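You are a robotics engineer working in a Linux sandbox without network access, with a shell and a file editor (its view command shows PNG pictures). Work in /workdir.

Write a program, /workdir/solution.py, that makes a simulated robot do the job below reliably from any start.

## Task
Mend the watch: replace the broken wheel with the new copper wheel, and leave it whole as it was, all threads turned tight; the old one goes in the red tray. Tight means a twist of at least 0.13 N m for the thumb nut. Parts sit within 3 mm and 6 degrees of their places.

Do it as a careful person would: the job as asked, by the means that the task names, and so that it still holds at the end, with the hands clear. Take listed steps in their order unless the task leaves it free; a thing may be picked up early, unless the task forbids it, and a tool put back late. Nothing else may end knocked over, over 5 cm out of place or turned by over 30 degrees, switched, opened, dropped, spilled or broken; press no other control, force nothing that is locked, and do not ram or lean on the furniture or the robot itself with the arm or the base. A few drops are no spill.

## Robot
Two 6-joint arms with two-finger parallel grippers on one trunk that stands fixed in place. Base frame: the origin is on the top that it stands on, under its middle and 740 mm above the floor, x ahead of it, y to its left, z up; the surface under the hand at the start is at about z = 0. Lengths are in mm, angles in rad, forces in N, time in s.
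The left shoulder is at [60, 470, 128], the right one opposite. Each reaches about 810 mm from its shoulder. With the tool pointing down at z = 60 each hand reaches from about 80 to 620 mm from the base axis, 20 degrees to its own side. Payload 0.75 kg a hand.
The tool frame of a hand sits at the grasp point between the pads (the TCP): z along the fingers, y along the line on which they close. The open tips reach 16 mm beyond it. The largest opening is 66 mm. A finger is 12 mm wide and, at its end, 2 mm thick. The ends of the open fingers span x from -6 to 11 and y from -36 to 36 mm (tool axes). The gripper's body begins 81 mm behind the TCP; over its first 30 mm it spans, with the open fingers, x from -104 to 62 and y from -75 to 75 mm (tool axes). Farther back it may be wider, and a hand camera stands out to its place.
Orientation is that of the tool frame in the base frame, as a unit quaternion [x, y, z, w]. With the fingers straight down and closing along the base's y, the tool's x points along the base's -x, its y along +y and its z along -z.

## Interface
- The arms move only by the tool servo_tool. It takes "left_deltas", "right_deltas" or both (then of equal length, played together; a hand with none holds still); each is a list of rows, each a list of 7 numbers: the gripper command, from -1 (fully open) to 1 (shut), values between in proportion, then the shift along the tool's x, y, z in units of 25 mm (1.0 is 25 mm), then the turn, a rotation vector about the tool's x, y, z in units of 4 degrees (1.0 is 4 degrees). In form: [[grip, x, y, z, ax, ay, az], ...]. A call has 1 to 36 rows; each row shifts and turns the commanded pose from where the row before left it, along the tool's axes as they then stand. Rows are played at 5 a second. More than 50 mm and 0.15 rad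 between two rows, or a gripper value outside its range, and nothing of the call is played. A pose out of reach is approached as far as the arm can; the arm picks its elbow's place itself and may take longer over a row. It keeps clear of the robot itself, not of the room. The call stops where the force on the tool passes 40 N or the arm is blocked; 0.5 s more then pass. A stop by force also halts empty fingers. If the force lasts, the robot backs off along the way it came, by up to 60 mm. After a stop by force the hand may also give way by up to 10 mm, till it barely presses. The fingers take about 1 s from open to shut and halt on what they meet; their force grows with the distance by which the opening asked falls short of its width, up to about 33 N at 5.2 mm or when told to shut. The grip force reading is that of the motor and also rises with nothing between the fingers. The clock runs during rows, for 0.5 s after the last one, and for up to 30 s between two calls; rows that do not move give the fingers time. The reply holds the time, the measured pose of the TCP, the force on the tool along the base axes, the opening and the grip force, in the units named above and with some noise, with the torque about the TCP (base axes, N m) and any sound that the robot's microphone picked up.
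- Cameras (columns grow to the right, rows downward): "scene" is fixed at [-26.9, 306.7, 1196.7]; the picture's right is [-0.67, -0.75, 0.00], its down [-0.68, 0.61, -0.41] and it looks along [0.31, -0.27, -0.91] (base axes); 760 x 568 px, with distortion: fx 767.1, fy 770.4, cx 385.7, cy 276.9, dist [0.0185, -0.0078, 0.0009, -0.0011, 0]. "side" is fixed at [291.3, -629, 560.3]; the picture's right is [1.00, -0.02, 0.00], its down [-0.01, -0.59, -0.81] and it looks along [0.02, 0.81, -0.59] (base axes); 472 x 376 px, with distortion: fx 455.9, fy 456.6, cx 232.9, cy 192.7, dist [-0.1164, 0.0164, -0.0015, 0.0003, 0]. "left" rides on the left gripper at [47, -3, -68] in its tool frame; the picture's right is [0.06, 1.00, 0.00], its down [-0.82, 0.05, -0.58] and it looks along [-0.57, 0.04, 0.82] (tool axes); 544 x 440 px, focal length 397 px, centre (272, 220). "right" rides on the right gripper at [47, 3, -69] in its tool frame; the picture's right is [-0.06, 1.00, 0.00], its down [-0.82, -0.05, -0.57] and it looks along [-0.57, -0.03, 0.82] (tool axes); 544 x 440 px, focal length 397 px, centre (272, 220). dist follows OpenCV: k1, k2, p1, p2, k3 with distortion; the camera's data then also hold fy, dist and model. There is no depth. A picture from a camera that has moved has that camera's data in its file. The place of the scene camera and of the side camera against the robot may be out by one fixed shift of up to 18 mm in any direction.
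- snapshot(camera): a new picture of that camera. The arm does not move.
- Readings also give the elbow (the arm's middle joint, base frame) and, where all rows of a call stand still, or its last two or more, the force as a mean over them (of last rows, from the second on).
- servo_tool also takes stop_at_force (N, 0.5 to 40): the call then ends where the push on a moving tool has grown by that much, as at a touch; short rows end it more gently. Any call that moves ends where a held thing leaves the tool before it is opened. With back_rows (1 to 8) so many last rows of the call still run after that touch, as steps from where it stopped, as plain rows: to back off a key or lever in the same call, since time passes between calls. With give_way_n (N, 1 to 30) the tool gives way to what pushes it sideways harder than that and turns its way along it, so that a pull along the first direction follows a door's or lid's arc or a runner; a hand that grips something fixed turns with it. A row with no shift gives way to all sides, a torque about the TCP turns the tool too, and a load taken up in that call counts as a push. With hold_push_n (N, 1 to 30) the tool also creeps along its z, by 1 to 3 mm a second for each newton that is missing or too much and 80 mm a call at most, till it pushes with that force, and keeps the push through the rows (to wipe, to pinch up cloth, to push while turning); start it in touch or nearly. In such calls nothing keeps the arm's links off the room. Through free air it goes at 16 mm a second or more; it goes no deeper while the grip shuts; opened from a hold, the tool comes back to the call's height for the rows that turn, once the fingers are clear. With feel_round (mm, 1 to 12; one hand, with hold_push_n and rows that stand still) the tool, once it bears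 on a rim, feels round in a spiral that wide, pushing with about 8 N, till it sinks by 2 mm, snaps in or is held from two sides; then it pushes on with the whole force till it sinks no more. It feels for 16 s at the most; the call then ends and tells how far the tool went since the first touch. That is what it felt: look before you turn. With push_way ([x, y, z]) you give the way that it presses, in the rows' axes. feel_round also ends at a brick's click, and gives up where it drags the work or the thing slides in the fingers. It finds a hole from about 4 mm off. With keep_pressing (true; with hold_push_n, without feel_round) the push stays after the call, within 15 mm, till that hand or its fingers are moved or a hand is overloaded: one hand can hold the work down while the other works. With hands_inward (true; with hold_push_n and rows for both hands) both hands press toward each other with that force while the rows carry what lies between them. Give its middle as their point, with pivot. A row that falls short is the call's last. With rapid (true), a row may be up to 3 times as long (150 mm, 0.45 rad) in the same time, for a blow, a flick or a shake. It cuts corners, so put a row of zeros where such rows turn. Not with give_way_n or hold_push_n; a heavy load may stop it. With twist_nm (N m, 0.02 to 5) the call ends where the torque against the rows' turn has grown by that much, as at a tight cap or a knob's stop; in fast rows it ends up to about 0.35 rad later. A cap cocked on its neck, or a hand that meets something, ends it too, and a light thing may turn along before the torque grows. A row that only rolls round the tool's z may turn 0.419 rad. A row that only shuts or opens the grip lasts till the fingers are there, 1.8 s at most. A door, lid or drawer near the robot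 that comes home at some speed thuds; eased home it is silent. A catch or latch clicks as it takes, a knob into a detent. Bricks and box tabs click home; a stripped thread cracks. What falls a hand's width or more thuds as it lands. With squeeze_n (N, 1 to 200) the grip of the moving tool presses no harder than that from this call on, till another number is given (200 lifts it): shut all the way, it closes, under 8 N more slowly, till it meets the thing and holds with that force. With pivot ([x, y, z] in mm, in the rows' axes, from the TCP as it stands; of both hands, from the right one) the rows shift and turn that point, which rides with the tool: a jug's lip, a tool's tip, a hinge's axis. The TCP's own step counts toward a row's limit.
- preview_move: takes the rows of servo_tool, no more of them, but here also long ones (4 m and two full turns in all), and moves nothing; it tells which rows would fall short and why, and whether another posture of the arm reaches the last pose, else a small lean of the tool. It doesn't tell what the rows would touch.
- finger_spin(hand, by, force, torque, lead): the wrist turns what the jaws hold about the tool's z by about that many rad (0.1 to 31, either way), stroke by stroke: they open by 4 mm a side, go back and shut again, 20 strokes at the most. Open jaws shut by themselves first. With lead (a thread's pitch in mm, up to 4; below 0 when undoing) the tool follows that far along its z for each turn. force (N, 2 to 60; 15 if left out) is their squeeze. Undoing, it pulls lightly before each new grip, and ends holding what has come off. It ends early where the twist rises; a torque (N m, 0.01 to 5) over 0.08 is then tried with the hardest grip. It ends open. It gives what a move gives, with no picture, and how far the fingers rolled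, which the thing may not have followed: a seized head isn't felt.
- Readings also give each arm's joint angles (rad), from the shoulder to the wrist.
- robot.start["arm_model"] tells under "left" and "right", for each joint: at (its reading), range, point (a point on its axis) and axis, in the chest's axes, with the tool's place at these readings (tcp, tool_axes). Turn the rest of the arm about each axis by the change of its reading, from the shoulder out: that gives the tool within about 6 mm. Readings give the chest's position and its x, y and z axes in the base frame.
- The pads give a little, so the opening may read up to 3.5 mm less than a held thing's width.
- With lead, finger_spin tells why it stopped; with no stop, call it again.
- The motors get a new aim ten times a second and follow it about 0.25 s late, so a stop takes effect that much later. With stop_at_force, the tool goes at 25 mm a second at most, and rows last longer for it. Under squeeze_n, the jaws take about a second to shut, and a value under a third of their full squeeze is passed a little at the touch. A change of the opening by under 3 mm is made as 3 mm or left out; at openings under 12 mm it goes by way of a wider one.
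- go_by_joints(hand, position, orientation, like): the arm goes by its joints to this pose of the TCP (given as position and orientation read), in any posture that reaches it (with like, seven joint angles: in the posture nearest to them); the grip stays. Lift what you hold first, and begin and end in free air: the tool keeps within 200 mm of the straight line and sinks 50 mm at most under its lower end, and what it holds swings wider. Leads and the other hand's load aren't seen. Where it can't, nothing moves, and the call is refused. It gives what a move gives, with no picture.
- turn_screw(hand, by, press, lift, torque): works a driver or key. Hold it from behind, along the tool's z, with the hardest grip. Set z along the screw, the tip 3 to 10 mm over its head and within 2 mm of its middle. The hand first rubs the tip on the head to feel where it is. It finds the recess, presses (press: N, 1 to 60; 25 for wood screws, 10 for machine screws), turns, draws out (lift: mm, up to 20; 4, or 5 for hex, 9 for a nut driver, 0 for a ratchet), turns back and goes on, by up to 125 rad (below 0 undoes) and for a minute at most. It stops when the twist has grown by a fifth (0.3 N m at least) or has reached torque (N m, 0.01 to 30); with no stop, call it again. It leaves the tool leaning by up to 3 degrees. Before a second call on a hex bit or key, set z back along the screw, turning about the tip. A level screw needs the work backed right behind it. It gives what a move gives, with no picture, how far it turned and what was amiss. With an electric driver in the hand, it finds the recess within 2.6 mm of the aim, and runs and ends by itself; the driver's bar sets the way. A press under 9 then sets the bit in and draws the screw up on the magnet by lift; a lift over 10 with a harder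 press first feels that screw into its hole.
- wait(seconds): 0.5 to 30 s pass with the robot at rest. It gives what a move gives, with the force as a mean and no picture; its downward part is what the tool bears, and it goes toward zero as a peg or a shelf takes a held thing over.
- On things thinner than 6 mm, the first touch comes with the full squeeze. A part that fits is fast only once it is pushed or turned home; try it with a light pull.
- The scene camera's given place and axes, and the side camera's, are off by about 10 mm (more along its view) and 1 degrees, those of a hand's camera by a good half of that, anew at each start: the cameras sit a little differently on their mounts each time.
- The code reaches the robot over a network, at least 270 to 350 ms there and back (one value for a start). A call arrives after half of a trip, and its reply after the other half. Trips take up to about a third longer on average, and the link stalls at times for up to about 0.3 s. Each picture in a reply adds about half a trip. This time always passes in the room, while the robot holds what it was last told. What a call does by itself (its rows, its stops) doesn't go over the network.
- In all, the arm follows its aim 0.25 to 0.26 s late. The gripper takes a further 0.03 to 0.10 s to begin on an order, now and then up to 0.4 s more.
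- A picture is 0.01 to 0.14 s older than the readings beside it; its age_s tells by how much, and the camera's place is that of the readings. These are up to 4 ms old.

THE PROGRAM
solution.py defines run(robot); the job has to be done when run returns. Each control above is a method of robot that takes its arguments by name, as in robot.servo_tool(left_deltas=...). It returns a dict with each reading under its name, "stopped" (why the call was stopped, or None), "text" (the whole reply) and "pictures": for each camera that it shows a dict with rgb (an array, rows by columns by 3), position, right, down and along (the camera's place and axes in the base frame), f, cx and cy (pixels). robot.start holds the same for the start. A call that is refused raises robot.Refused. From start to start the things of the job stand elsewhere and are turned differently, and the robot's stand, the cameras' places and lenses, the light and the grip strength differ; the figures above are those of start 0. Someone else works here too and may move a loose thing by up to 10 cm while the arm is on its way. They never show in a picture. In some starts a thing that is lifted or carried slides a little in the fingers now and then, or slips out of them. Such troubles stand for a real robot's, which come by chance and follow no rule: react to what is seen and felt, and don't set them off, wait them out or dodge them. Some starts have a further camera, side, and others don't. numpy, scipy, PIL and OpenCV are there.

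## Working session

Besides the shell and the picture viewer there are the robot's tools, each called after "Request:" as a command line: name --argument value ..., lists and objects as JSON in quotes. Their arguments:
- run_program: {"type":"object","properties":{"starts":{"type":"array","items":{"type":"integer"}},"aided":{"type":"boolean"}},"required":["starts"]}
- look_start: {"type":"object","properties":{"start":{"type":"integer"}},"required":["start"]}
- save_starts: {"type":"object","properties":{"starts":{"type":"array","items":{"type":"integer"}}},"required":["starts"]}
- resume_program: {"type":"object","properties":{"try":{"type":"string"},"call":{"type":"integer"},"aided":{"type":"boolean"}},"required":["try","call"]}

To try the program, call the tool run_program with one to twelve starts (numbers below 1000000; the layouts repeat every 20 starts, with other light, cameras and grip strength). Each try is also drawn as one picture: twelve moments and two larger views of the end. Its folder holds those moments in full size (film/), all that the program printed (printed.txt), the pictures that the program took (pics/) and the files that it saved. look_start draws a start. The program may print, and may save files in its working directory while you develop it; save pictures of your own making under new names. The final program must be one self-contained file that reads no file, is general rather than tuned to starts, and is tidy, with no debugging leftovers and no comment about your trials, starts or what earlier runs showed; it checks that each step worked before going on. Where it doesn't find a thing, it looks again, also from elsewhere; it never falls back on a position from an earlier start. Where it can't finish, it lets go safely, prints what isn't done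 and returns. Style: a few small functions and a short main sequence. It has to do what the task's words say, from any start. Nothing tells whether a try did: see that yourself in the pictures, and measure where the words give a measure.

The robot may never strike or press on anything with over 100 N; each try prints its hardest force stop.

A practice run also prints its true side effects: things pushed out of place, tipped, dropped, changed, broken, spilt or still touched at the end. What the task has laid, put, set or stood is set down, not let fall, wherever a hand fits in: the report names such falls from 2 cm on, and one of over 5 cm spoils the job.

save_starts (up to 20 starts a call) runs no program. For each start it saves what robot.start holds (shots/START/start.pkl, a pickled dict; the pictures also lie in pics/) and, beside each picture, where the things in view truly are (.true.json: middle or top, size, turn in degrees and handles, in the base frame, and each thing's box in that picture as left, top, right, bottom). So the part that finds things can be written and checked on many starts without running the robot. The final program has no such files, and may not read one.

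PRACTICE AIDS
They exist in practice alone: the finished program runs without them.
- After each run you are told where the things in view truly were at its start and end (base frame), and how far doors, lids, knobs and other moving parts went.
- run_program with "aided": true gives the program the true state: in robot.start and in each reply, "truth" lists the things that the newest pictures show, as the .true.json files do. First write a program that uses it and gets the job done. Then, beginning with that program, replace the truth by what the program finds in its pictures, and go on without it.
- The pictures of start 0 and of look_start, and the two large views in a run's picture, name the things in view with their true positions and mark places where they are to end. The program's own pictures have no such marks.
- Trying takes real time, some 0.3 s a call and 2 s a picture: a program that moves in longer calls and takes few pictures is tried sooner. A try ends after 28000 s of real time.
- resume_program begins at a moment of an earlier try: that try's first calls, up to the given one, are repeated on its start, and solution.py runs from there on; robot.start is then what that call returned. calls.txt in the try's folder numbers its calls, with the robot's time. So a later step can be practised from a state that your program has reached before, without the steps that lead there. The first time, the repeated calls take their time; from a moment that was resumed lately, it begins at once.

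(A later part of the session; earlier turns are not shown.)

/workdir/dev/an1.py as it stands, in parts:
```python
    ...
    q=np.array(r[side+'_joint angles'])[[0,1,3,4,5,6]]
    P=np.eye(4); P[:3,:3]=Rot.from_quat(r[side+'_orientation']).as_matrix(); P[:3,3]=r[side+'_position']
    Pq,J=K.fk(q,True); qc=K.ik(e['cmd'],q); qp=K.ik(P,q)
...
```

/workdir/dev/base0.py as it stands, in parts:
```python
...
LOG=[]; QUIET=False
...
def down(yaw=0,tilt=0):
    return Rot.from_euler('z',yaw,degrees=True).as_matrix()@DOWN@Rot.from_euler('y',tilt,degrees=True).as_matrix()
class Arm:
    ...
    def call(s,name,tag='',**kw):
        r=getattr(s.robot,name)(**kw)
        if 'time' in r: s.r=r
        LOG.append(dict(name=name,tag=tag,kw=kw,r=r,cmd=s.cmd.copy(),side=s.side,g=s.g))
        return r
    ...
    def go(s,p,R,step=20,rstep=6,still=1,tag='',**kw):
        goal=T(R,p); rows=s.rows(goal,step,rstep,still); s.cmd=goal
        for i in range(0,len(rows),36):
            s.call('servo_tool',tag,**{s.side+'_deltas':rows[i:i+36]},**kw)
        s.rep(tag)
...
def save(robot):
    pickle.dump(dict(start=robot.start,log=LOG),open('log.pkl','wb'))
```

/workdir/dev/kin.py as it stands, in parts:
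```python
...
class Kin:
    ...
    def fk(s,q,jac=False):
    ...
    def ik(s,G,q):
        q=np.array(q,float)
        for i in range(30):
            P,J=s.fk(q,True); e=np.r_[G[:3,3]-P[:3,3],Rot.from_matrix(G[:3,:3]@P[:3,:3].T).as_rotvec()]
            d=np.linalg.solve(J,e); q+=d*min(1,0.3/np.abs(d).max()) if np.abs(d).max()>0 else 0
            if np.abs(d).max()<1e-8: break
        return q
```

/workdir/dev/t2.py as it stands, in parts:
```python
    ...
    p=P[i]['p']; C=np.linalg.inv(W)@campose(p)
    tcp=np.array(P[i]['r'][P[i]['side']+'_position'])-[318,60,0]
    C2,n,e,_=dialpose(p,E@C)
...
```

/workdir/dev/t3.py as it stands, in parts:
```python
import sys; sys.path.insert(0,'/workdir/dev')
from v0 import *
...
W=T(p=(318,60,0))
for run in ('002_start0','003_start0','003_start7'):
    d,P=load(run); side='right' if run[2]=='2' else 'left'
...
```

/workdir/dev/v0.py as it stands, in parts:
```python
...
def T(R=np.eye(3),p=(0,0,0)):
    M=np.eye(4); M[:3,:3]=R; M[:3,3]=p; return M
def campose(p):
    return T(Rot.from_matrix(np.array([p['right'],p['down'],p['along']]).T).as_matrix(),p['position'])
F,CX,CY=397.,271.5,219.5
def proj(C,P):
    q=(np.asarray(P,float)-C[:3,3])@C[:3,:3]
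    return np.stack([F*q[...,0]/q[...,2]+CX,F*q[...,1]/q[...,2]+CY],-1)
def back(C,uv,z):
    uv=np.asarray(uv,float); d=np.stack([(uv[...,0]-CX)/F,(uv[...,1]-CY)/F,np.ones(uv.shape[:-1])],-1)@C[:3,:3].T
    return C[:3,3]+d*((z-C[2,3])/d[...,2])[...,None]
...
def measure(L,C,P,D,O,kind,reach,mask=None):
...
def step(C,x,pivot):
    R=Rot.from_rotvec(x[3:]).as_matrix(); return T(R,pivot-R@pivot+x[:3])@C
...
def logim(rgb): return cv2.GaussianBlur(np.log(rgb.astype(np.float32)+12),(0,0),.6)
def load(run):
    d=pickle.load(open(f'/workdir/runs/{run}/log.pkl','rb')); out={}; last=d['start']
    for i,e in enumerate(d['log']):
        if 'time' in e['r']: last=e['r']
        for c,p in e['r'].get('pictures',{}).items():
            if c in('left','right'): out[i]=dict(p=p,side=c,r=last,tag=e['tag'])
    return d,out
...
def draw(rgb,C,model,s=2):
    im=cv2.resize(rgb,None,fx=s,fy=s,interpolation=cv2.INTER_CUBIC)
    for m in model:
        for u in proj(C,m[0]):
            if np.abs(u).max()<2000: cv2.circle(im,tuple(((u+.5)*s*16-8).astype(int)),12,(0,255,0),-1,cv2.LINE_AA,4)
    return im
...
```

View /workdir/v/b.png

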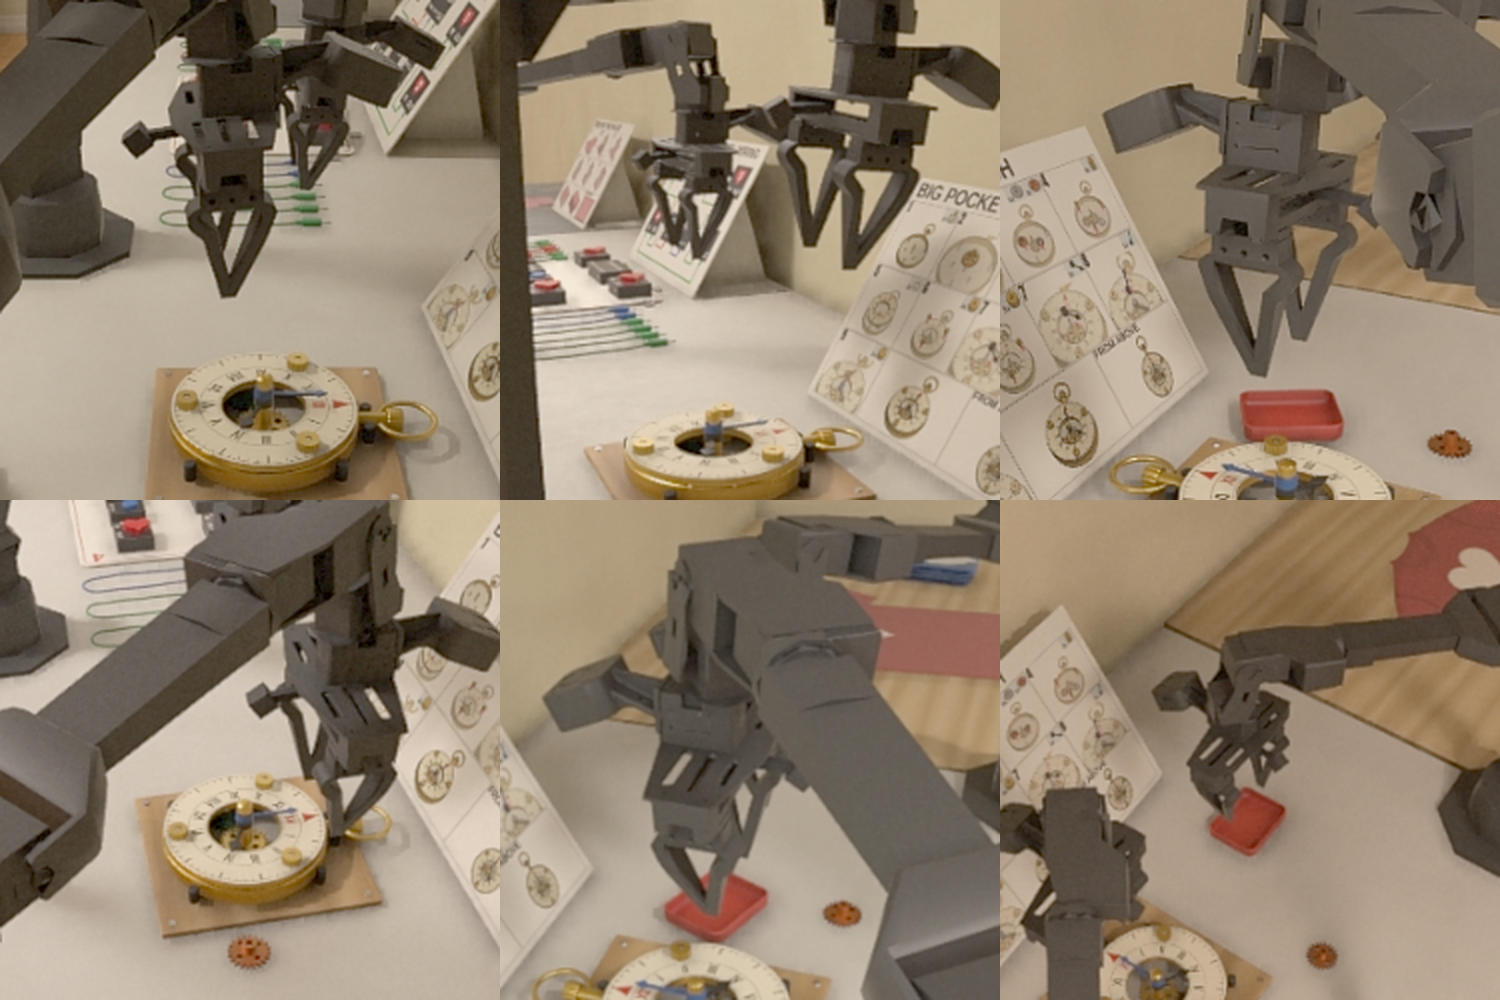

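```bash
cd /workdir; cat > dev/t4.py <<'EOF'
import sys; sys.path.insert(0,'/workdir/dev')
from v0 import *
from scipy.optimize import least_squares
def toolpose(r,side): return T(Rot.from_quat(r[side+'_orientation']).as_matrix(),r[side+'_position'])
def corners(g):
    A=np.array([g[0],g[1],16]);B=np.array([g[2],g[3],g[4]]);A2=np.array([g[5],g[6],16])
    return [(A,B),(B,B+45*np.array([g[7],g[8],-1])),(A2,A2+40*np.array([g[9],g[10],-1]))]
def model(g,w):
    out=[]
    for s in(1,-1):
        for k,(A,B) in enumerate(corners(g)):
            f=lambda p:(p+[0,w/2,0])*[1,s,1]
            t=np.linspace(.12,.88,14) if k==0 else np.linspace(.06,1,25)
            P=f(A)+t[:,None]*(f(B)-f(A)); D=np.tile((f(B)-f(A))/np.linalg.norm(B-A),(len(t),1))
            O=np.tile([[0,-s,0],[0,-s,0],[1,s,0]][k],(len(t),1))
            out.append((P,D,O,'rise'))
    return out
items=[]
for i in range(20):
    d=pickle.load(open(f'shots/{i}/start.pkl','rb'))
    for side in('left','right'):
        items.append(dict(key=(i,side),p=d['pictures'][side],X0=np.linalg.inv(toolpose(d,side))@campose(d['pictures'][side]),w=66.))
d,P=load('002_start0')
for i,w in((2,66),(8,49.8),(10,33),(12,16.3)):
    items.append(dict(key=(0,'right'),p=P[i]['p'],X0=items[1]['X0'],w=w))
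keys=sorted(set(it['key'] for it in items))
g=np.array([7,0,-5,0,16,7,2,-.3,.05,.3,.4])
if len(sys.argv)>1: g=np.load('dev/g.npy')
xs={k:np.zeros(6) for k in keys}
piv=np.array([0,0,16.])
def mount(it,x): return step(it['X0'],x,piv)
for rnd,reach in enumerate((30,20,10,5,3,2)):
    obs=[]
    for it in items:
        it.setdefault('L',logim(it['p']['rgb']))
        o=[]
        for m in model(g,it['w']):
            P_,uv,n=measure(it['L'],mount(it,xs[it['key']]),*m,reach); o.append(uv)
        obs.append(o)
    def res(v):
        g=v[:11]; R=[]
        for j,(it,o) in enumerate(zip(items,obs)):
            k=keys.index(it['key']); X=mount(it,v[14+6*k:20+6*k]); w=it['w']+(v[11+j-41] if j>40 else 0)
            cs=corners(g); q=0
            for s in(1,-1):
                for A,B in cs:
                    a,b=proj(X,(np.array([A,B])+[0,w/2,0])*[1,s,1]); t=(b-a)/np.linalg.norm(b-a)
                    R.append((o[q]-a)@[t[1],-t[0]]/.3); q+=1
        X=v[14:].reshape(-1,6)
        return np.concatenate(R+[(X/[3,3,3,.006,.006,.006]).ravel()*.3,v[11:14]/.2,[(g[1])/.02,g[3]/.02,(g[4]-16)/.3,(g[5]-g[0])/.3]])
    v=np.r_[g,np.zeros(3) if rnd==0 else v[11:14],np.concatenate([xs[k] for k in keys])]
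    from scipy.sparse import lil_matrix
    n=len(res(v)); S=lil_matrix((n,len(v))); S[:,:14]=1; r0=0
    for it,o in zip(items,obs):
        k=keys.index(it['key']); m=sum(len(u) for u in o); S[r0:r0+m,14+6*k:20+6*k]=1; r0+=m
    for j in range(240): S[r0+j,14+j]=1
    sol=least_squares(res,v,loss='soft_l1',f_scale=max(1,reach/2),jac_sparsity=S,x_scale=np.r_[[1]*7,[.02]*4,[1]*3,[1,1,1,.01,.01,.01]*40],max_nfev=25); v=sol.x
    g=v[:11]; xs={k:v[14+6*i:20+6*i] for i,k in enumerate(keys)}
    print(reach,np.round(g,3).tolist(),v[11:14],np.median(np.abs(sol.fun[:r0]))*.3)
np.save('dev/g.npy',g); pickle.dump({it['key']:mount(it,xs[it['key']]) for it in items},open('dev/mounts.pkl','wb'))
X=np.array(list(xs.values())); X[:,3:]=np.degrees(X[:,3:]); print(X.mean(0),X.std(0))
for k in((0,'left'),(0,'right'),(7,'left')):
    it=[i for i in items if i['key']==k][0]; E=np.linalg.inv(it['X0'])@mount(it,xs[k]); print(k,E[:3,3],np.degrees(Rot.from_matrix(E[:3,:3]).as_rotvec()))
cv2.imwrite('v/s.png',np.hstack([draw((255*(it['p']['rgb']/255)**.6).astype(np.uint8),mount(it,xs[it['key']]),model(g,it['w']),1) for it in(items[0],items[42],items[43])])[...,::-1])
EOF
time python3 dev/t4.py
```

```text
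30 [5.008, -0.064, -1.3, 0.045, 13.41, 6.308, 8.011, -0.464, 0.125, -0.27, 1.969] [ 0.15 -1.21 -0.86] 1.251689085861375
20 [0.075, -0.001, -0.902, -0.009, 15.832, -0.048, 30.227, -0.419, 0.114, -0.385, 2.219] [ 0.11 -0.36 -0.68] 0.5588353460763364
10 [-0.757, 0.034, -0.783, -0.024, 15.803, -3.162, 40.109, -0.386, 0.1, -0.396, 2.223] [ 0.22  0.02 -0.26] 0.1586997540884126
5 [-0.85, -0.007, -0.83, -0.008, 15.99, -1.974, 38.788, -0.383, 0.101, -0.422, 2.214] [ 0.22 -0.02 -0.3 ] 0.07628043997421159
3 [-0.84, -0.003, -0.838, -0.001, 16.006, -0.857, 39.557, -0.384, 0.102, -0.423, 2.214] [ 0.21 -0.04 -0.34] 0.04159264759757553
2 [-0.874, -0.003, -0.874, -0.003, 16.001, -0.905, 39.25, -0.382, 0.102, -0.415, 2.216] [ 0.2  -0.04 -0.36] 0.03448651591222899
[ 0.28  0.14 -0.05 -0.51 -0.81 -0.26] [4.19 2.3  6.06 4.37 4.41 4.85]
(0, 'left') [-1.89  2.57 -1.89] [ 0.6   1.36 -0.35]
(0, 'right') [ 0.07 -3.08  7.35] [ 0.65  0.04 -0.21]
(7, 'left') [-0.88  2.48 -8.18] [ 1.09  0.17 -0.15]
real	0m21.015s
user	0m20.540s
sys	0m0.499s
```

View /workdir/v/s.png

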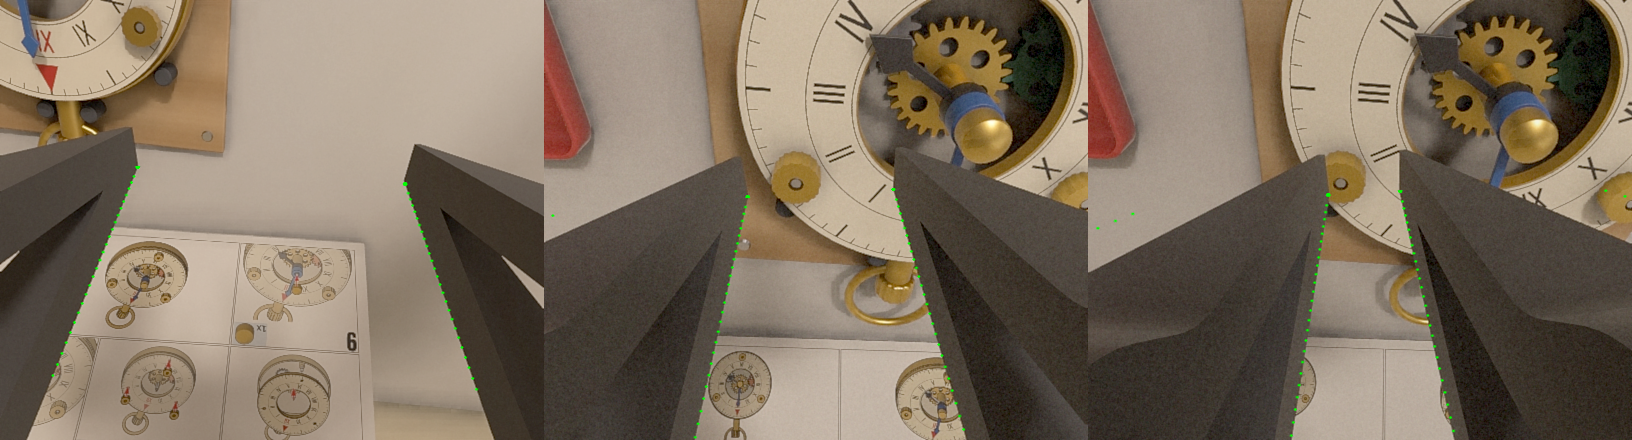

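```bash
cd /workdir; cat > dev/t5.py <<'EOF'
import sys; sys.path.insert(0,'/workdir/dev')
from v0 import *
d=pickle.load(open(f'shots/0/start.pkl','rb'))
def toolpose(r,side): return T(Rot.from_quat(r[side+'_orientation']).as_matrix(),r[side+'_position'])
X=np.linalg.inv(toolpose(d,'right'))@campose(d['pictures']['right'])@T(p=(-.92,-2.32,6.31))
def aty(uv,y):
    dd=X[:3,:3]@np.array([(uv[0]-CX)/F,(uv[1]-CY)/F,1]); return X[:3,3]+dd*(y-X[1,3])/dd[1]
for n,uv,y in(('A',(120,161),-33),('B',(131.5,199.5),-33),('A2',(114,161),-35),('c',(42,439),-37),('a',(0,203),-50),('A',(432,144),33),('B',(424,185),33)):
    print(n,aty(uv,y),back(X,uv,16))
EOF
python3 dev/t5.py
```

```text
A [  9.31 -33.    12.  ] [  7.41 -34.81  16.  ]
B [ -0.03 -33.    11.75] [ -2.6  -34.93  16.  ]
A2 [  8.63 -35.    13.6 ] [  7.49 -36.13  16.  ]
c [-13.56 -37.   -33.22] [-111.04 -100.09   16.  ]
a [  9.58 -50.    -2.95] [ -1.64 -66.12  16.  ]
A [ 7.18 33.   16.13] [ 7.24 32.95 16.  ]
B [-3.12 33.   16.39] [-2.88 32.84 16.  ]
```

```bash
cd /workdir; python3 - <<'EOF'
s=open('dev/t4.py').read()
s=s.replace("g=np.array([7,0,-5,0,16,7,2,-.3,.05,.3,.4])","g=np.array([7.3,0,-2.8,0,16,7.3,1.5,-.38,.1,.38,.45]); g0=g.copy()")
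s=s.replace("(g[5]-g[0])/.3]])","(g[5]-g[0])/.3],(g-g0)[:7]*(300 if rnd<3 else 1)])").replace("loss='soft_l1'","loss='cauchy'").replace("(30,20,10,5,3,2)","(25,20,10,5,3,2)").replace("f_scale=max(1,reach/2)","f_scale=max(1,reach*2 if rnd<2 else reach/2)")
s=s.replace("[(g[1])/.02,g[3]/.02","[(g[1])/.02,(g[3]-g[1])/.2")
open('dev/t4.py','w').write(s)
EOF
time python3 dev/t4.py
```

```text
25 [7.263, -1.387, -1.311, 0.054, 15.836, 7.224, 1.501, -0.399, 0.101, 0.325, 0.447] [1.96 0.12 0.56] 3.6196260870313206
20 [5.896, -0.287, 0.005, -0.959, 15.883, 7.434, 2.28, -0.377, 0.105, 0.273, 0.441] [ 0.76 -0.29  0.13] 1.93400704160732
10 [5.389, -0.509, -0.73, -0.696, 16.075, 7.77, 2.262, -0.357, 0.1, 0.26, 0.437] [0.5  0.5  0.49] 0.9064801399852815
5 [5.365, -0.61, -0.905, -0.594, 16.051, 7.929, 2.249, -0.36, 0.101, 0.252, 0.434] [0.48 0.56 0.55] 0.5267757058397583
3 [5.373, -0.619, -0.876, -0.612, 16.059, 8.016, 2.266, -0.36, 0.101, 0.248, 0.433] [0.47 0.54 0.55] 0.38434236796585164
2 [5.358, -0.591, -0.86, -0.623, 16.063, 8.052, 2.275, -0.361, 0.102, 0.244, 0.432] [0.47 0.54 0.55] 0.2876645643017935
[-0.13 -0.31 -0.06 -0.02 -0.05 -0.09] [2.68 1.96 3.17 0.31 0.35 0.44]
(0, 'left') [ 0.25  1.76 -0.97] [0.03 0.22 0.14]
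(0, 'right') [ 0.13 -4.54  8.8 ] [-0.26  0.   -0.15]
(7, 'left') [-1.02 -0.98 -5.3 ] [-0.53  0.17 -0.39]
real	0m22.876s
user	0m22.688s
sys	0m0.376s
```

View /workdir/v/s.png

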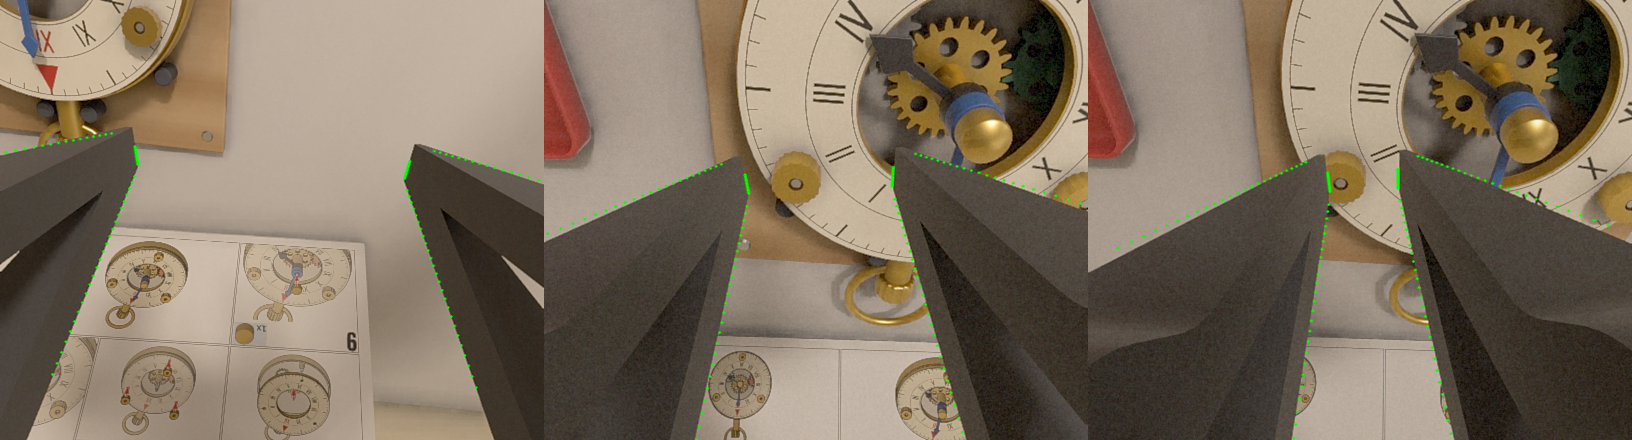

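```bash
cd /workdir; python3 - <<'EOF'
s=open('dev/t4.py').read()
a=s.index("    def res(v):"); b=s.index("np.save(")
s=s[:a]+'''    def res1(g,x,w,it,o):
        X=mount(it,x); R=[]; q=0
        for s in(1,-1):
            for A,B in corners(g):
                a,b=proj(X,(np.array([A,B])+[0,w/2,0])*[1,s,1]); t=(b-a)/np.linalg.norm(b-a)
                R.append((o[q]-a)@[t[1],-t[0]]); q+=1
        return np.concatenate(R)
    v=np.r_[g,np.zeros(3) if rnd==0 else v[11:14],np.concatenate([xs[k] for k in keys])]
    for itn in range(4):
        H=np.zeros((len(v),len(v))); bb=np.zeros(len(v)); allr=[]
        for j,(it,o) in enumerate(zip(items,obs)):
            k=keys.index(it['key']); idx=np.r_[0:11,14+6*k:20+6*k,11+max(j-41,0)]
            f=lambda u:res1(u[:11],u[11:17],it['w']+(u[17] if j>40 else 0),it,o)
            u=v[idx]; r=f(u); J=np.array([(f(u+np.eye(18)[m]*1e-5)-r)/1e-5 for m in range(18)]).T
            w=1/(1+(r/max(.3,reach/(2+3*itn)))**2)/.5**2
            H[np.ix_(idx,idx)]+=J.T@(J*w[:,None]); bb[idx]+=J.T@(w*r); allr.append(r)
        sg=np.r_[np.array([3,.5,3,.5,.3,3,1,.3,.3,.3,.3])*(.01 if rnd<2 else 1),[.2]*3,[3,3,3,.006,.006,.006]*40]
        sg[1]=1e-3 if len(sys.argv)<3 else 1
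        m0=np.r_[g0,np.zeros(243)]
        H+=np.diag(1/sg**2); bb+=(v-m0)/sg**2
        for i1,i2,sd in((0,5,.01),(1,3,.01)):
            e=np.zeros(len(v)); e[i1]=1/sd; e[i2]=-1/sd; H+=np.outer(e,e); bb+=e*(e@v)
        v=v-np.linalg.solve(H,bb)
    g=v[:11]; xs={k:v[14+6*i:20+6*i] for i,k in enumerate(keys)}
    print(reach,np.round(g,3).tolist(),v[11:14],np.median(np.abs(np.concatenate(allr))),[round(np.median(np.abs(r)),2) for r in allr[-4:]])
'''+s[b:]
s=s.replace("if len(sys.argv)>1: g=np.load('dev/g.npy')","if len(sys.argv)>1: g=np.load('dev/g.npy'); g0=g.copy()")
open('dev/t4.py','w').write(s)
EOF
python3 dev/t4.py; python3 dev/t4.py 1 1
```

```text
25 [7.119, -0.001, -2.415, 0.023, 15.997, 7.099, 1.503, -0.343, 0.089, 0.262, 0.441] [ 0.16 -0.14 -0.22] 0.9218649661148273 [np.float64(1.28), np.float64(0.91), np.float64(1.72), np.float64(0.88)]
20 [7.212, -0.0, -2.609, 0.005, 15.999, 7.202, 1.508, -0.346, 0.099, 0.229, 0.423] [ 0.18 -0.09 -0.33] 0.28813451164468157 [np.float64(0.28), np.float64(0.14), np.float64(0.43), np.float64(0.4)]
10 [7.887, -0.0, -1.586, -0.007, 16.0, 7.887, 3.02, -0.357, 0.098, 0.215, 0.403] [ 0.18 -0.03 -0.34] 0.14130690533649212 [np.float64(0.13), np.float64(0.1), np.float64(0.25), np.float64(0.34)]
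5 [8.108, -0.0, -1.55, -0.005, 16.043, 8.108, 2.491, -0.36, 0.1, 0.209, 0.42] [ 0.16 -0.05 -0.34] 0.10648747336545482 [np.float64(0.1), np.float64(0.09), np.float64(0.17), np.float64(0.18)]
3 [8.192, -0.0, -1.586, -0.004, 16.021, 8.192, 2.077, -0.361, 0.101, 0.206, 0.431] [ 0.16 -0.06 -0.35] 0.09464057257765238 [np.float64(0.1), np.float64(0.11), np.float64(0.17), np.float64(0.19)]
2 [8.219, -0.0, -1.582, -0.004, 16.025, 8.219, 2.012, -0.362, 0.101, 0.205, 0.432] [ 0.16 -0.06 -0.35] 0.09033126661612165 [np.float64(0.1), np.float64(0.1), np.float64(0.2), np.float64(0.2)]
[-0.08 -0.24 -1.14 -0.04  0.   -0.05] [3.32 2.2  5.46 0.39 0.32 0.52]
(0, 'left') [-0.34  2.26 -2.38] [-0.3   0.52  0.06]
(0, 'right') [ 0.13 -3.76  7.56] [-0.23  0.02 -0.15]
(7, 'left') [-1.25  1.71 -8.22] [ 0.18  0.34 -0.27]
25 [8.145, -0.031, -1.424, -0.005, 16.024, 8.137, 2.019, -0.355, 0.091, 0.191, 0.441] [ 0.23 -0.08 -0.22] 0.6587921406263306 [np.float64(0.46), np.float64(0.25), np.float64(0.65), np.float64(0.61)]
20 [8.159, -0.009, -1.453, -0.006, 16.025, 8.152, 2.021, -0.353, 0.095, 0.199, 0.44] [ 0.2  -0.04 -0.29] 0.4324171882469734 [np.float64(0.4), np.float64(0.21), np.float64(0.31), np.float64(0.32)]
10 [8.007, -0.239, -0.926, -0.247, 16.049, 8.007, 4.107, -0.36, 0.1, 0.227, 0.363] [ 0.28  0.17 -0.02] 0.19460426490998003 [np.float64(0.2), np.float64(0.08), np.float64(0.28), np.float64(0.33)]
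5 [8.508, -0.236, -1.036, -0.239, 16.042, 8.508, 2.419, -0.36, 0.101, 0.211, 0.415] [ 0.27  0.16 -0.01] 0.11034963356289589 [np.float64(0.09), np.float64(0.11), np.float64(0.18), np.float64(0.16)]
3 [8.674, -0.231, -1.025, -0.234, 16.038, 8.674, 1.949, -0.362, 0.101, 0.206, 0.429] [ 0.27  0.16 -0.02] 0.09749989619075253 [np.float64(0.11), np.float64(0.11), np.float64(0.18), np.float64(0.18)]
2 [8.684, -0.232, -1.005, -0.235, 16.041, 8.684, 1.969, -0.363, 0.102, 0.206, 0.428] [ 0.27  0.16 -0.02] 0.09281994618595137 [np.float64(0.1), np.float64(0.12), np.float64(0.17), np.float64(0.19)]
[-0.04 -0.16 -0.14 -0.04  0.   -0.1 ] [3.32 1.98 5.75 0.47 0.33 0.61]
(0, 'left') [-0.32  1.7  -2.01] [-0.29  0.53  0.06]
(0, 'right') [ 0.1  -4.29  7.87] [-0.23  0.02 -0.16]
(7, 'left') [-1.22  1.16 -7.8 ] [ 0.18  0.35 -0.27]
```

View /workdir/v/s.png

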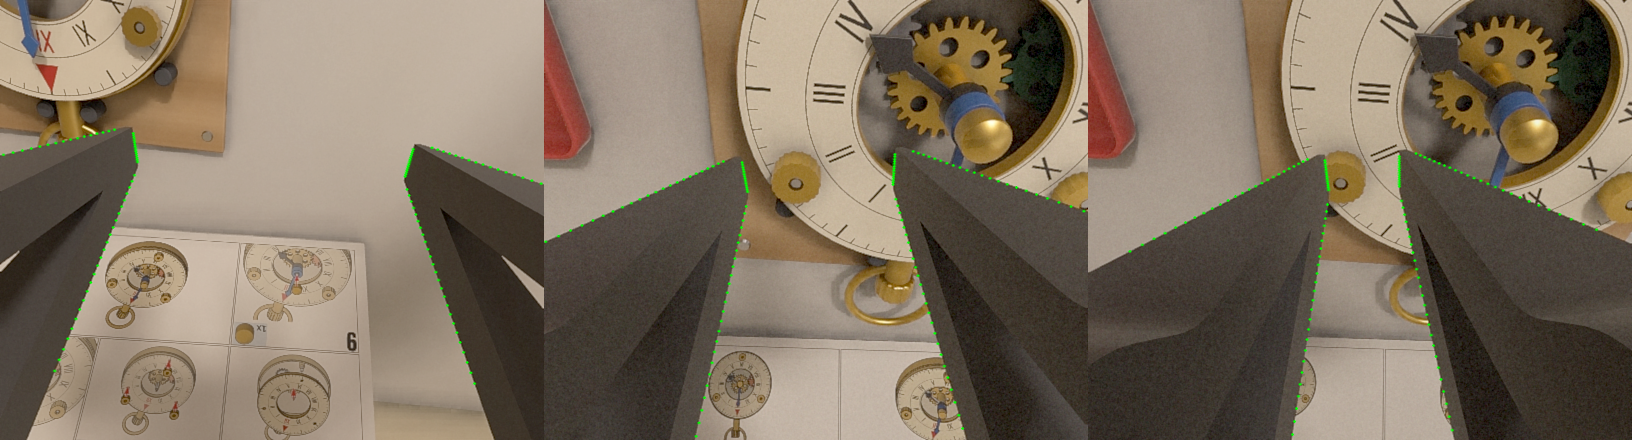

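```bash
cd /workdir; python3 - <<'EOF'
import pickle,numpy as np
d=pickle.load(open('runs/003_start0/log.pkl','rb'))
for e in d['log'][3:21]:
    r=e['r']
    if 'time' in r: print(r['left_joint angles'],r['left_position'],r['left_orientation'],r['left_contact_force'],r['left_wrist_torque'],r['left_elbow'])
print(d['log'][5]['r']['text'][-400:])
EOF
cat > dev/e3.py <<'EOF'
QUIET=True
def run(robot):
    try: main(robot)
    finally: save(robot)
def play(A,K,qs,tag,**info):
    rows=[]
    for q in qs:
        G=K.fk(q); D=np.linalg.inv(A.cmd)@G; A.cmd=G
        rows.append([A.g,*(D[:3,3]/25).tolist(),*(np.degrees(Rot.from_matrix(D[:3,:3]).as_rotvec())/4).tolist()])
    A.call('servo_tool',tag,**{A.side+'_deltas':rows}); LOG[-1].update(info)
def main(robot):
    L=Arm(robot,'left'); R=Arm(robot,'right')
    R.go([250,-300,230],down())
    A=L; K=Kin(robot.start,'left'); A.cmd=K.M.copy()
    A.go([300,60,130],down())
    q0=K.ik(A.cmd,K.at); qc=q0.copy()
    rng=np.random.default_rng(0)
    db=np.array([5,17,16,5,10,8])*1e-3
    def line(a,b,n): return [a+(b-a)*(i+1)/n for i in range(n)]
    for mode in ('d1','d2','d3','ff','ffs'):
        for i in range(10):
            size=[15,3,1][i%3]
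            q=K.ik(T(Rot.from_rotvec(rng.uniform(-1,1,3)*size*.003).as_matrix()@K.fk(qc)[:3,:3],K.fk(qc)[:3,3]+rng.uniform(-1,1,3)*size),qc)
            s=np.sign(q-qc)
            if mode=='d1': qs=line(qc,q,2)+[q+s*db*a*(-1)**k for k,a in enumerate(np.linspace(2.5,.8,12))]+[q]
            if mode=='d2': qs=line(qc,q,2)+[q+s*db*a*(-1)**k for k,a in enumerate(np.linspace(1.6,.7,7)) for _ in(0,1)]+[q]
            if mode=='d3': qs=line(qc,q,2)+[q+s*db*a*(-1)**k for k,a in enumerate(np.linspace(1.8,1.0,8))]+[q]
            if mode=='ff': qs=line(qc+s*db,q+s*db,2)+[q+s*db]*2+[q]
            if mode=='ffs': qs=[qc+s*db+(q-qc)*f for f in(.3,.6,.8,.92,1,1,1)]+[q]
            play(A,K,qs,mode,q=q,s=s,size=size); qc=q
EOF
cat dev/base0.py dev/kin.py dev/e3.py > solution.py
```

```text
[1.049, 0.41, 0.0, 1.272, -0.007, 1.452, 1.051] [297.6, 59.8, 146.1] [-0.001, 1.0, -0.002, 0.005] [1.0, -1.0, 3.9] [0.18, 0.22, -0.02] [147.2, 318.8, 379.1]
[1.049, 0.412, 0.0, 1.274, -0.007, 1.452, 1.051] [297.4, 60.2, 145.5] [-0.001, 1.0, -0.001, 0.004] [0.3, 0.0, 3.2] [0.16, 0.21, 0.01] [147.2, 318.8, 379.1]
[1.049, 0.412, 0.0, 1.274, -0.007, 1.45, 1.051] [297.3, 60.3, 145.1] [-0.001, 1.0, -0.001, 0.004] [-0.7, 0.8, 3.0] [0.15, 0.15, -0.01] [147.2, 318.8, 379.1]
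[1.049, 0.412, 0.0, 1.274, -0.007, 1.45, 1.051] [297.4, 60.2, 144.5] [-0.001, 1.0, 0.0, 0.004] [0.0, -0.1, 3.1] [0.13, 0.16, 0.02] [147.2, 318.8, 379.1]
[1.049, 0.412, 0.0, 1.276, -0.007, 1.45, 1.051] [297.4, 60.3, 144.2] [-0.001, 1.0, 0.0, 0.004] [-0.4, -0.7, 1.8] [0.12, 0.13, 0.04] [147.0, 318.1, 379.0]
[1.049, 0.412, 0.0, 1.276, -0.007, 1.45, 1.051] [297.2, 60.3, 144.1] [-0.001, 1.0, 0.001, 0.004] [-0.6, 0.7, 2.0] [0.12, 0.1, 0.0] [147.0, 318.1, 379.0]
[1.049, 0.414, 0.0, 1.276, -0.007, 1.45, 1.051] [297.2, 60.3, 143.8] [-0.001, 1.0, 0.001, 0.003] [-0.1, 1.6, 2.0] [0.08, 0.11, -0.01] [147.0, 318.1, 379.0]
[1.016, 0.476, 0.0, 1.286, -0.007, 1.374, 1.021] [317.1, 57.3, 109.9] [-0.002, 1.0, -0.001, 0.005] [0.5, -1.1, 3.5] [0.2, 0.17, 0.02] [160.0, 307.9, 367.0]
[1.016, 0.478, 0.0, 1.288, -0.007, 1.372, 1.021] [317.2, 57.5, 109.3] [-0.002, 1.0, 0.0, 0.004] [-0.4, -0.4, 2.7] [0.16, 0.15, 0.05] [160.0, 307.9, 367.0]
[1.016, 0.478, 0.0, 1.288, -0.007, 1.372, 1.021] [317.2, 57.7, 108.8] [-0.002, 1.0, 0.0, 0.004] [-1.1, -0.6, 1.5] [0.14, 0.1, 0.03] [161.0, 307.9, 367.1]
[1.016, 0.478, 0.0, 1.288, -0.007, 1.372, 1.021] [317.3, 57.8, 108.5] [-0.002, 1.0, 0.001, 0.004] [0.2, 0.3, 2.3] [0.16, 0.1, 0.02] [161.0, 307.9, 367.1]
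[1.016, 0.48, 0.0, 1.29, -0.007, 1.372, 1.021] [317.3, 57.9, 108.1] [-0.002, 1.0, 0.001, 0.004] [-0.5, 0.4, 1.4] [0.13, 0.11, 0.04] [161.0, 306.9, 367.0]
[1.016, 0.48, 0.0, 1.29, -0.007, 1.372, 1.021] [317.1, 57.9, 107.7] [-0.002, 1.0, 0.001, 0.003] [-0.9, 0.8, 1.8] [0.11, 0.1, 0.0] [161.0, 306.9, 367.0]
[1.016, 0.48, 0.0, 1.29, -0.007, 1.37, 1.021] [317.1, 58.0, 107.5] [-0.002, 1.0, 0.002, 0.004] [-0.6, 0.8, 1.4] [0.11, 0.11, -0.01] [161.0, 306.9, 367.0]
[1.016, 0.48, 0.0, 1.29, -0.007, 1.37, 1.021] [317.1, 58.0, 107.3] [-0.002, 1.0, 0.002, 0.004] [-0.5, 0.4, 1.6] [0.08, 0.11, 0.0] [161.0, 306.9, 367.0]
[1.016, 0.48, 0.0, 1.29, -0.007, 1.37, 1.021] [317.5, 58.2, 107.4] [-0.002, 1.0, 0.002, 0.004] [0.8, 1.1, 1.5] [0.08, 0.06, 0.0] [161.0, 306.9, 367.0]
t_orientation: [0.0, 1.0, 0.003, -0.001]
right_contact_force: [3.2, 2.5, 2.3]
right_mean force: [2.89, 3.33, 1.69]
right_wrist_torque: [-0.12, 0.06, -0.01]
right_opening: 66.0
right_gripper_force: 0.0
right_joint angles: [0.74, -0.344, 0.0, 1.92, 0.005, 1.564, 0.738]
right_elbow: [27.0, -500.0, 431.0]
chest position: [0.1, 0.2, 127.9]
chest axes: [[1.0, 0.0, 0.0], [0.0, 1.0, 0.0], [0.0, 0.0, 1.0]]
```

Request:
run_program --starts '[0,7,5,11]'

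```text
start 0: the program crashed; ended at 11 s after 4 calls; force stops 0; side effects: none; picture: runs/004_start0/film.png
truly, at the start (base frame, mm): brass centre wheel middle [318.0, 60.0, 27.0], turned -90.0 degrees; copper wheel middle [145.0, -134.0, 9.0], turned -156.0 degrees; small steel wheel middle [298.0, 25.0, 21.0], turned 71.0 degrees; dial ring middle [318.0, 60.0, 36.0], turned -90.0 degrees; short hour hand middle [309.0, 44.0, 46.0], turned 150.0 degrees; long minute hand middle [343.0, 60.0, 56.0], turned -90.0 degrees; thumb nut middle [354.0, -2.0, 45.0], turned -90.0 degrees; thumb nut middle [354.0, 122.0, 45.0], turned -90.0 degrees; thumb nut middle [246.0, 60.0, 45.0], turned -90.0 degrees; centre cap middle [318.0, 60.0, 68.0], turned -90.0 degrees; broken wheel middle [307.0, 103.0, 21.0], turned -66.0 degrees; watch scrap top [321.0, -151.0, 4.0], turned 2.0 degrees; watch case middle [358.0, 60.0, 38.0], turned -90.0 degrees; red tray middle [321.0, -151.0, 10.0], turned 2.0 degrees; leaflet middle [621.0, 91.0, 133.0], turned -87.0 degrees; green plug middle [407.0, 518.0, 6.0], turned -90.0 degrees
truly, at the end (base frame, mm): brass centre wheel middle [318.0, 60.0, 27.0], turned -90.0 degrees; copper wheel middle [145.0, -134.0, 9.0], turned -156.0 degrees; small steel wheel middle [298.0, 25.0, 21.0], turned 71.0 degrees; dial ring middle [318.0, 60.0, 36.0], turned -90.0 degrees; short hour hand middle [309.0, 44.0, 46.0], turned 150.0 degrees; long minute hand middle [343.0, 60.0, 56.0], turned -90.0 degrees; thumb nut middle [354.0, -2.0, 45.0], turned -90.0 degrees; thumb nut middle [354.0, 122.0, 45.0], turned -90.0 degrees; thumb nut middle [246.0, 60.0, 45.0], turned -90.0 degrees; centre cap middle [318.0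, 60.0, 68.0], turned -90.0 degrees; broken wheel middle [307.0, 103.0, 21.0], turned -66.0 degrees; watch scrap top [321.0, -151.0, 4.0], turned 2.0 degrees; watch case middle [358.0, 60.0, 38.0], turned -90.0 degrees; red tray middle [321.0, -151.0, 10.0], turned 2.0 degrees; leaflet middle [621.0, 91.0, 133.0], turned -87.0 degrees
Traceback (most recent call last):
  File "solution.py", line 68, in run
    try: main(robot)
         ~~~~^^^^^^^
  File "solution.py", line 95, in main
    play(A,K,qs,mode,q=q,s=s,size=size); qc=q
    ~~~~^^^^^^^^^^^^^^^^^^^^^^^^^^^^^^^
  File "solution.py", line 75, in play
    A.call('servo_tool',tag,**{A.side+'_deltas':rows}); LOG[-1].update(info)
    ~~~~~~^^^^^^^^^^^^^^^^^^^^^^^^^^^^^^^^^^^^^^^^^^^^
  File "solution.py", line 15, in call
    r=getattr(s.robot,name)(**kw)
Refused: row 4 steps farther than a row can; nothing moved

start 7: the program crashed; ended at 10 s after 4 calls; force stops 0; side effects: none; picture: runs/004_start7/film.png
truly, at the start (base frame, mm): brass centre wheel middle [318.0, 60.0, 27.0], turned -90.0 degrees; copper wheel middle [171.0, -212.0, 9.0], turned 27.0 degrees; small steel wheel middle [298.0, 25.0, 21.0], turned 71.0 degrees; dial ring middle [318.0, 60.0, 36.0], turned -90.0 degrees; short hour hand middle [309.0, 44.0, 46.0], turned 150.0 degrees; long minute hand middle [343.0, 60.0, 56.0], turned -90.0 degrees; thumb nut middle [354.0, -2.0, 45.0], turned -90.0 degrees; thumb nut middle [354.0, 122.0, 45.0], turned -90.0 degrees; thumb nut middle [246.0, 60.0, 45.0], turned -90.0 degrees; centre cap middle [318.0, 60.0, 68.0], turned -90.0 degrees; broken wheel middle [307.0, 103.0, 21.0], turned -66.0 degrees; watch scrap top [281.0, -163.0, 4.0], turned -133.0 degrees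; red tray middle [281.0, -163.0, 10.0], turned -133.0 degrees; watch case middle [358.0, 60.0, 38.0], turned -90.0 degrees; leaflet middle [607.0, 108.0, 133.0], turned -88.0 degrees; green plug middle [407.0, 518.0, 6.0], turned -90.0 degrees
truly, at the end (base frame, mm): brass centre wheel middle [318.0, 60.0, 27.0], turned -90.0 degrees; copper wheel middle [171.0, -212.0, 9.0], turned 27.0 degrees; small steel wheel middle [298.0, 25.0, 21.0], turned 71.0 degrees; dial ring middle [318.0, 60.0, 36.0], turned -90.0 degrees; short hour hand middle [309.0, 44.0, 46.0], turned 150.0 degrees; long minute hand middle [343.0, 60.0, 56.0], turned -90.0 degrees; thumb nut middle [354.0, -2.0, 45.0], turned -90.0 degrees; thumb nut middle [354.0, 122.0, 45.0], turned -90.0 degrees; thumb nut middle [246.0, 60.0, 45.0], turned -90.0 degrees; centre cap middle [318.0, 60.0, 68.0], turned -90.0 degrees; broken wheel middle [307.0, 103.0, 21.0], turned -66.0 degrees; watch scrap top [281.0, -163.0, 4.0], turned -133.0 degrees; watch case middle [358.0, 60.0, 38.0], turned -90.0 degrees; red tray middle [281.0, -163.0, 10.0], turned -133.0 degrees; leaflet middle [607.0, 108.0, 133.0], turned -88.0 degrees
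Traceback (most recent call last):
  File "solution.py", line 68, in run
    try: main(robot)
         ~~~~^^^^^^^
  File "solution.py", line 95, in main
    play(A,K,qs,mode,q=q,s=s,size=size); qc=q
    ~~~~^^^^^^^^^^^^^^^^^^^^^^^^^^^^^^^
  File "solution.py", line 75, in play
    A.call('servo_tool',tag,**{A.side+'_deltas':rows}); LOG[-1].update(info)
    ~~~~~~^^^^^^^^^^^^^^^^^^^^^^^^^^^^^^^^^^^^^^^^^^^^
  File "solution.py", line 15, in call
    r=getattr(s.robot,name)(**kw)
Refused: row 4 steps farther than a row can; nothing moved

start 5: the program crashed; ended at 10 s after 4 calls; force stops 0; side effects: none; picture: runs/004_start5/film.png
truly, at the start (base frame, mm): brass centre wheel middle [318.0, 60.0, 27.0], turned -90.0 degrees; copper wheel middle [175.0, -114.0, 9.0], turned -162.0 degrees; small steel wheel middle [298.0, 25.0, 21.0], turned 71.0 degrees; dial ring middle [318.0, 60.0, 36.0], turned -90.0 degrees; short hour hand middle [309.0, 44.0, 46.0], turned 150.0 degrees; long minute hand middle [343.0, 60.0, 56.0], turned -90.0 degrees; thumb nut middle [354.0, -2.0, 45.0], turned -90.0 degrees; thumb nut middle [354.0, 122.0, 45.0], turned -90.0 degrees; thumb nut middle [246.0, 60.0, 45.0], turned -90.0 degrees; centre cap middle [318.0, 60.0, 68.0], turned -90.0 degrees; broken wheel middle [307.0, 103.0, 21.0], turned -66.0 degrees; watch scrap top [378.0, -240.0, 4.0], turned -90.0 degrees; red tray middle [378.0, -240.0, 10.0], turned -90.0 degrees; watch case middle [358.0, 60.0, 38.0], turned -90.0 degrees; leaflet middle [624.0, -31.0, 133.0], turned -87.0 degrees
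truly, at the end (base frame, mm): brass centre wheel middle [318.0, 60.0, 27.0], turned -90.0 degrees; copper wheel middle [175.0, -114.0, 9.0], turned -162.0 degrees; small steel wheel middle [298.0, 25.0, 21.0], turned 71.0 degrees; dial ring middle [318.0, 60.0, 36.0], turned -90.0 degrees; short hour hand middle [309.0, 44.0, 46.0], turned 150.0 degrees; long minute hand middle [343.0, 60.0, 56.0], turned -90.0 degrees; thumb nut middle [354.0, -2.0, 45.0], turned -90.0 degrees; thumb nut middle [354.0, 122.0, 45.0], turned -90.0 degrees; thumb nut middle [246.0, 60.0, 45.0], turned -90.0 degrees; centre cap middle [318.0, 60.0, 68.0], turned -90.0 degrees; broken wheel middle [307.0, 103.0, 21.0], turned -66.0 degrees; watch scrap top [378.0, -240.0, 4.0], turned -90.0 degrees; watch case middle [358.0, 60.0, 38.0], turned -90.0 degrees; red tray middle [378.0, -240.0, 10.0], turned -90.0 degrees; leaflet middle [624.0, -31.0, 133.0], turned -87.0 degrees
Traceback (most recent call last):
  File "solution.py", line 68, in run
    try: main(robot)
         ~~~~^^^^^^^
  File "solution.py", line 95, in main
    play(A,K,qs,mode,q=q,s=s,size=size); qc=q
    ~~~~^^^^^^^^^^^^^^^^^^^^^^^^^^^^^^^
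  File "solution.py", line 75, in play
    A.call('servo_tool',tag,**{A.side+'_deltas':rows}); LOG[-1].update(info)
    ~~~~~~^^^^^^^^^^^^^^^^^^^^^^^^^^^^^^^^^^^^^^^^^^^^
  File "solution.py", line 15, in call
    r=getattr(s.robot,name)(**kw)
Refused: row 4 steps farther than a row can; nothing moved

start 11: the program crashed; ended at 10 s after 4 calls; force stops 0; side effects: none; picture: runs/004_start11/film.png
truly, at the start (base frame, mm): brass centre wheel middle [318.0, 60.0, 27.0], turned -90.0 degrees; copper wheel middle [386.0, -75.0, 9.0], turned 96.0 degrees; small steel wheel middle [298.0, 25.0, 21.0], turned 71.0 degrees; dial ring middle [318.0, 60.0, 36.0], turned -90.0 degrees; short hour hand middle [309.0, 44.0, 46.0], turned 150.0 degrees; long minute hand middle [343.0, 60.0, 56.0], turned -90.0 degrees; thumb nut middle [354.0, -2.0, 45.0], turned -90.0 degrees; thumb nut middle [354.0, 122.0, 45.0], turned -90.0 degrees; thumb nut middle [246.0, 60.0, 45.0], turned -90.0 degrees; centre cap middle [318.0, 60.0, 68.0], turned -90.0 degrees; broken wheel middle [307.0, 103.0, 21.0], turned -66.0 degrees; watch scrap top [287.0, -215.0, 4.0], turned -104.0 degrees; watch case middle [358.0, 60.0, 38.0], turned -90.0 degrees; red tray middle [287.0, -215.0, 10.0], turned -104.0 degrees; leaflet middle [608.0, -20.0, 133.0], turned -90.0 degrees; green plug middle [407.0, 518.0, 6.0], turned -90.0 degrees
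truly, at the end (base frame, mm): brass centre wheel middle [318.0, 60.0, 27.0], turned -90.0 degrees; copper wheel middle [386.0, -75.0, 9.0], turned 96.0 degrees; small steel wheel middle [298.0, 25.0, 21.0], turned 71.0 degrees; dial ring middle [318.0, 60.0, 36.0], turned -90.0 degrees; short hour hand middle [309.0, 44.0, 46.0], turned 150.0 degrees; long minute hand middle [343.0, 60.0, 56.0], turned -90.0 degrees; thumb nut middle [354.0, -2.0, 45.0], turned -90.0 degrees; thumb nut middle [354.0, 122.0, 45.0], turned -90.0 degrees; thumb nut middle [246.0, 60.0, 45.0], turned -90.0 degrees; centre cap middle [318.0, 60.0, 68.0], turned -90.0 degrees; broken wheel middle [307.0, 103.0, 21.0], turned -66.0 degrees; watch scrap top [287.0, -215.0, 4.0], turned -104.0 degrees; watch case middle [358.0, 60.0, 38.0], turned -90.0 degrees; red tray middle [287.0, -215.0, 10.0], turned -104.0 degrees; leaflet middle [608.0, -20.0, 133.0], turned -90.0 degrees
Traceback (most recent call last):
  File "solution.py", line 68, in run
    try: main(robot)
         ~~~~^^^^^^^
  File "solution.py", line 95, in main
    play(A,K,qs,mode,q=q,s=s,size=size); qc=q
    ~~~~^^^^^^^^^^^^^^^^^^^^^^^^^^^^^^^
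  File "solution.py", line 75, in play
    A.call('servo_tool',tag,**{A.side+'_deltas':rows}); LOG[-1].update(info)
    ~~~~~~^^^^^^^^^^^^^^^^^^^^^^^^^^^^^^^^^^^^^^^^^^^^
  File "solution.py", line 15, in call
    r=getattr(s.robot,name)(**kw)
Refused: row 4 steps farther than a row can; nothing moved
```

```bash
cd /workdir; ls -l --time-style=full-iso runs/004_start*/log.pkl; cat > dev/an2.py <<'EOF'
import pickle,sys,glob,numpy as np
sys.path.insert(0,'dev')
from kin import *
np.set_printoptions(linewidth=200,suppress=True,precision=1)
for f in sorted(glob.glob(f'runs/{sys.argv[1]}_*/log.pkl')):
    d=pickle.load(open(f,'rb')); side='left'; K=Kin(d['start'],side); M={}
    for i,e in enumerate(d['log']):
        if 'q' not in e: continue
        r=e['r']; q=np.array(r[side+'_joint angles'])[[0,1,3,4,5,6]]
        M.setdefault(e['tag'],[]).append(np.r_[(q-e['q'])*1000,r[side+'_position']-e['cmd'][:3,3],e['s']])
    print(f)
    for m,a in M.items():
        a=np.array(a); print('  ',m.ljust(4),'mean',a[:,:9].mean(0),'sd',a[:,:9].std(0),'dir',((a[:,:6]-a[:,:6].mean(0))*a[:,9:]).mean(0))
EOF
python3 dev/an2.py 004
```

```text
-rw-r--r-- 1 agent agent 3278005 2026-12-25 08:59:10.191925325 +0000 runs/004_start0/log.pkl
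-rw-r--r-- 1 agent agent 3277864 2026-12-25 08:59:10.363958322 +0000 runs/004_start11/log.pkl
-rw-r--r-- 1 agent agent 3277718 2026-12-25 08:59:09.207925289 +0000 runs/004_start5/log.pkl
-rw-r--r-- 1 agent agent 3277712 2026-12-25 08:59:09.231925290 +0000 runs/004_start7/log.pkl
runs/004_start0/log.pkl
   d1   mean [ 1.7  3.5  6.3 -6.4 -5.1  1.1  0.1  0.3 -3. ] sd [0. 0. 0. 0. 0. 0. 0. 0. 0.] dir [0. 0. 0. 0. 0. 0.]
runs/004_start11/log.pkl
   d1   mean [ 1.4  5.3 -6.5 -4.3  1.8  1.1  0.9 -0.6 -1.2] sd [0. 0. 0. 0. 0. 0. 0. 0. 0.] dir [0. 0. 0. 0. 0. 0.]
runs/004_start5/log.pkl
   d1   mean [ 1.5  5.2 -6.3 -2.3  1.7  1.2  0.5 -1.1 -0.6] sd [0. 0. 0. 0. 0. 0. 0. 0. 0.] dir [0. 0. 0. 0. 0. 0.]
runs/004_start7/log.pkl
   d1   mean [ 1.4  8.5  0.2 -0.3 -1.2  3.1 -0.2 -0.4 -3.7] sd [0. 0. 0. 0. 0. 0. 0. 0. 0.] dir [0. 0. 0. 0. 0. 0.]
```

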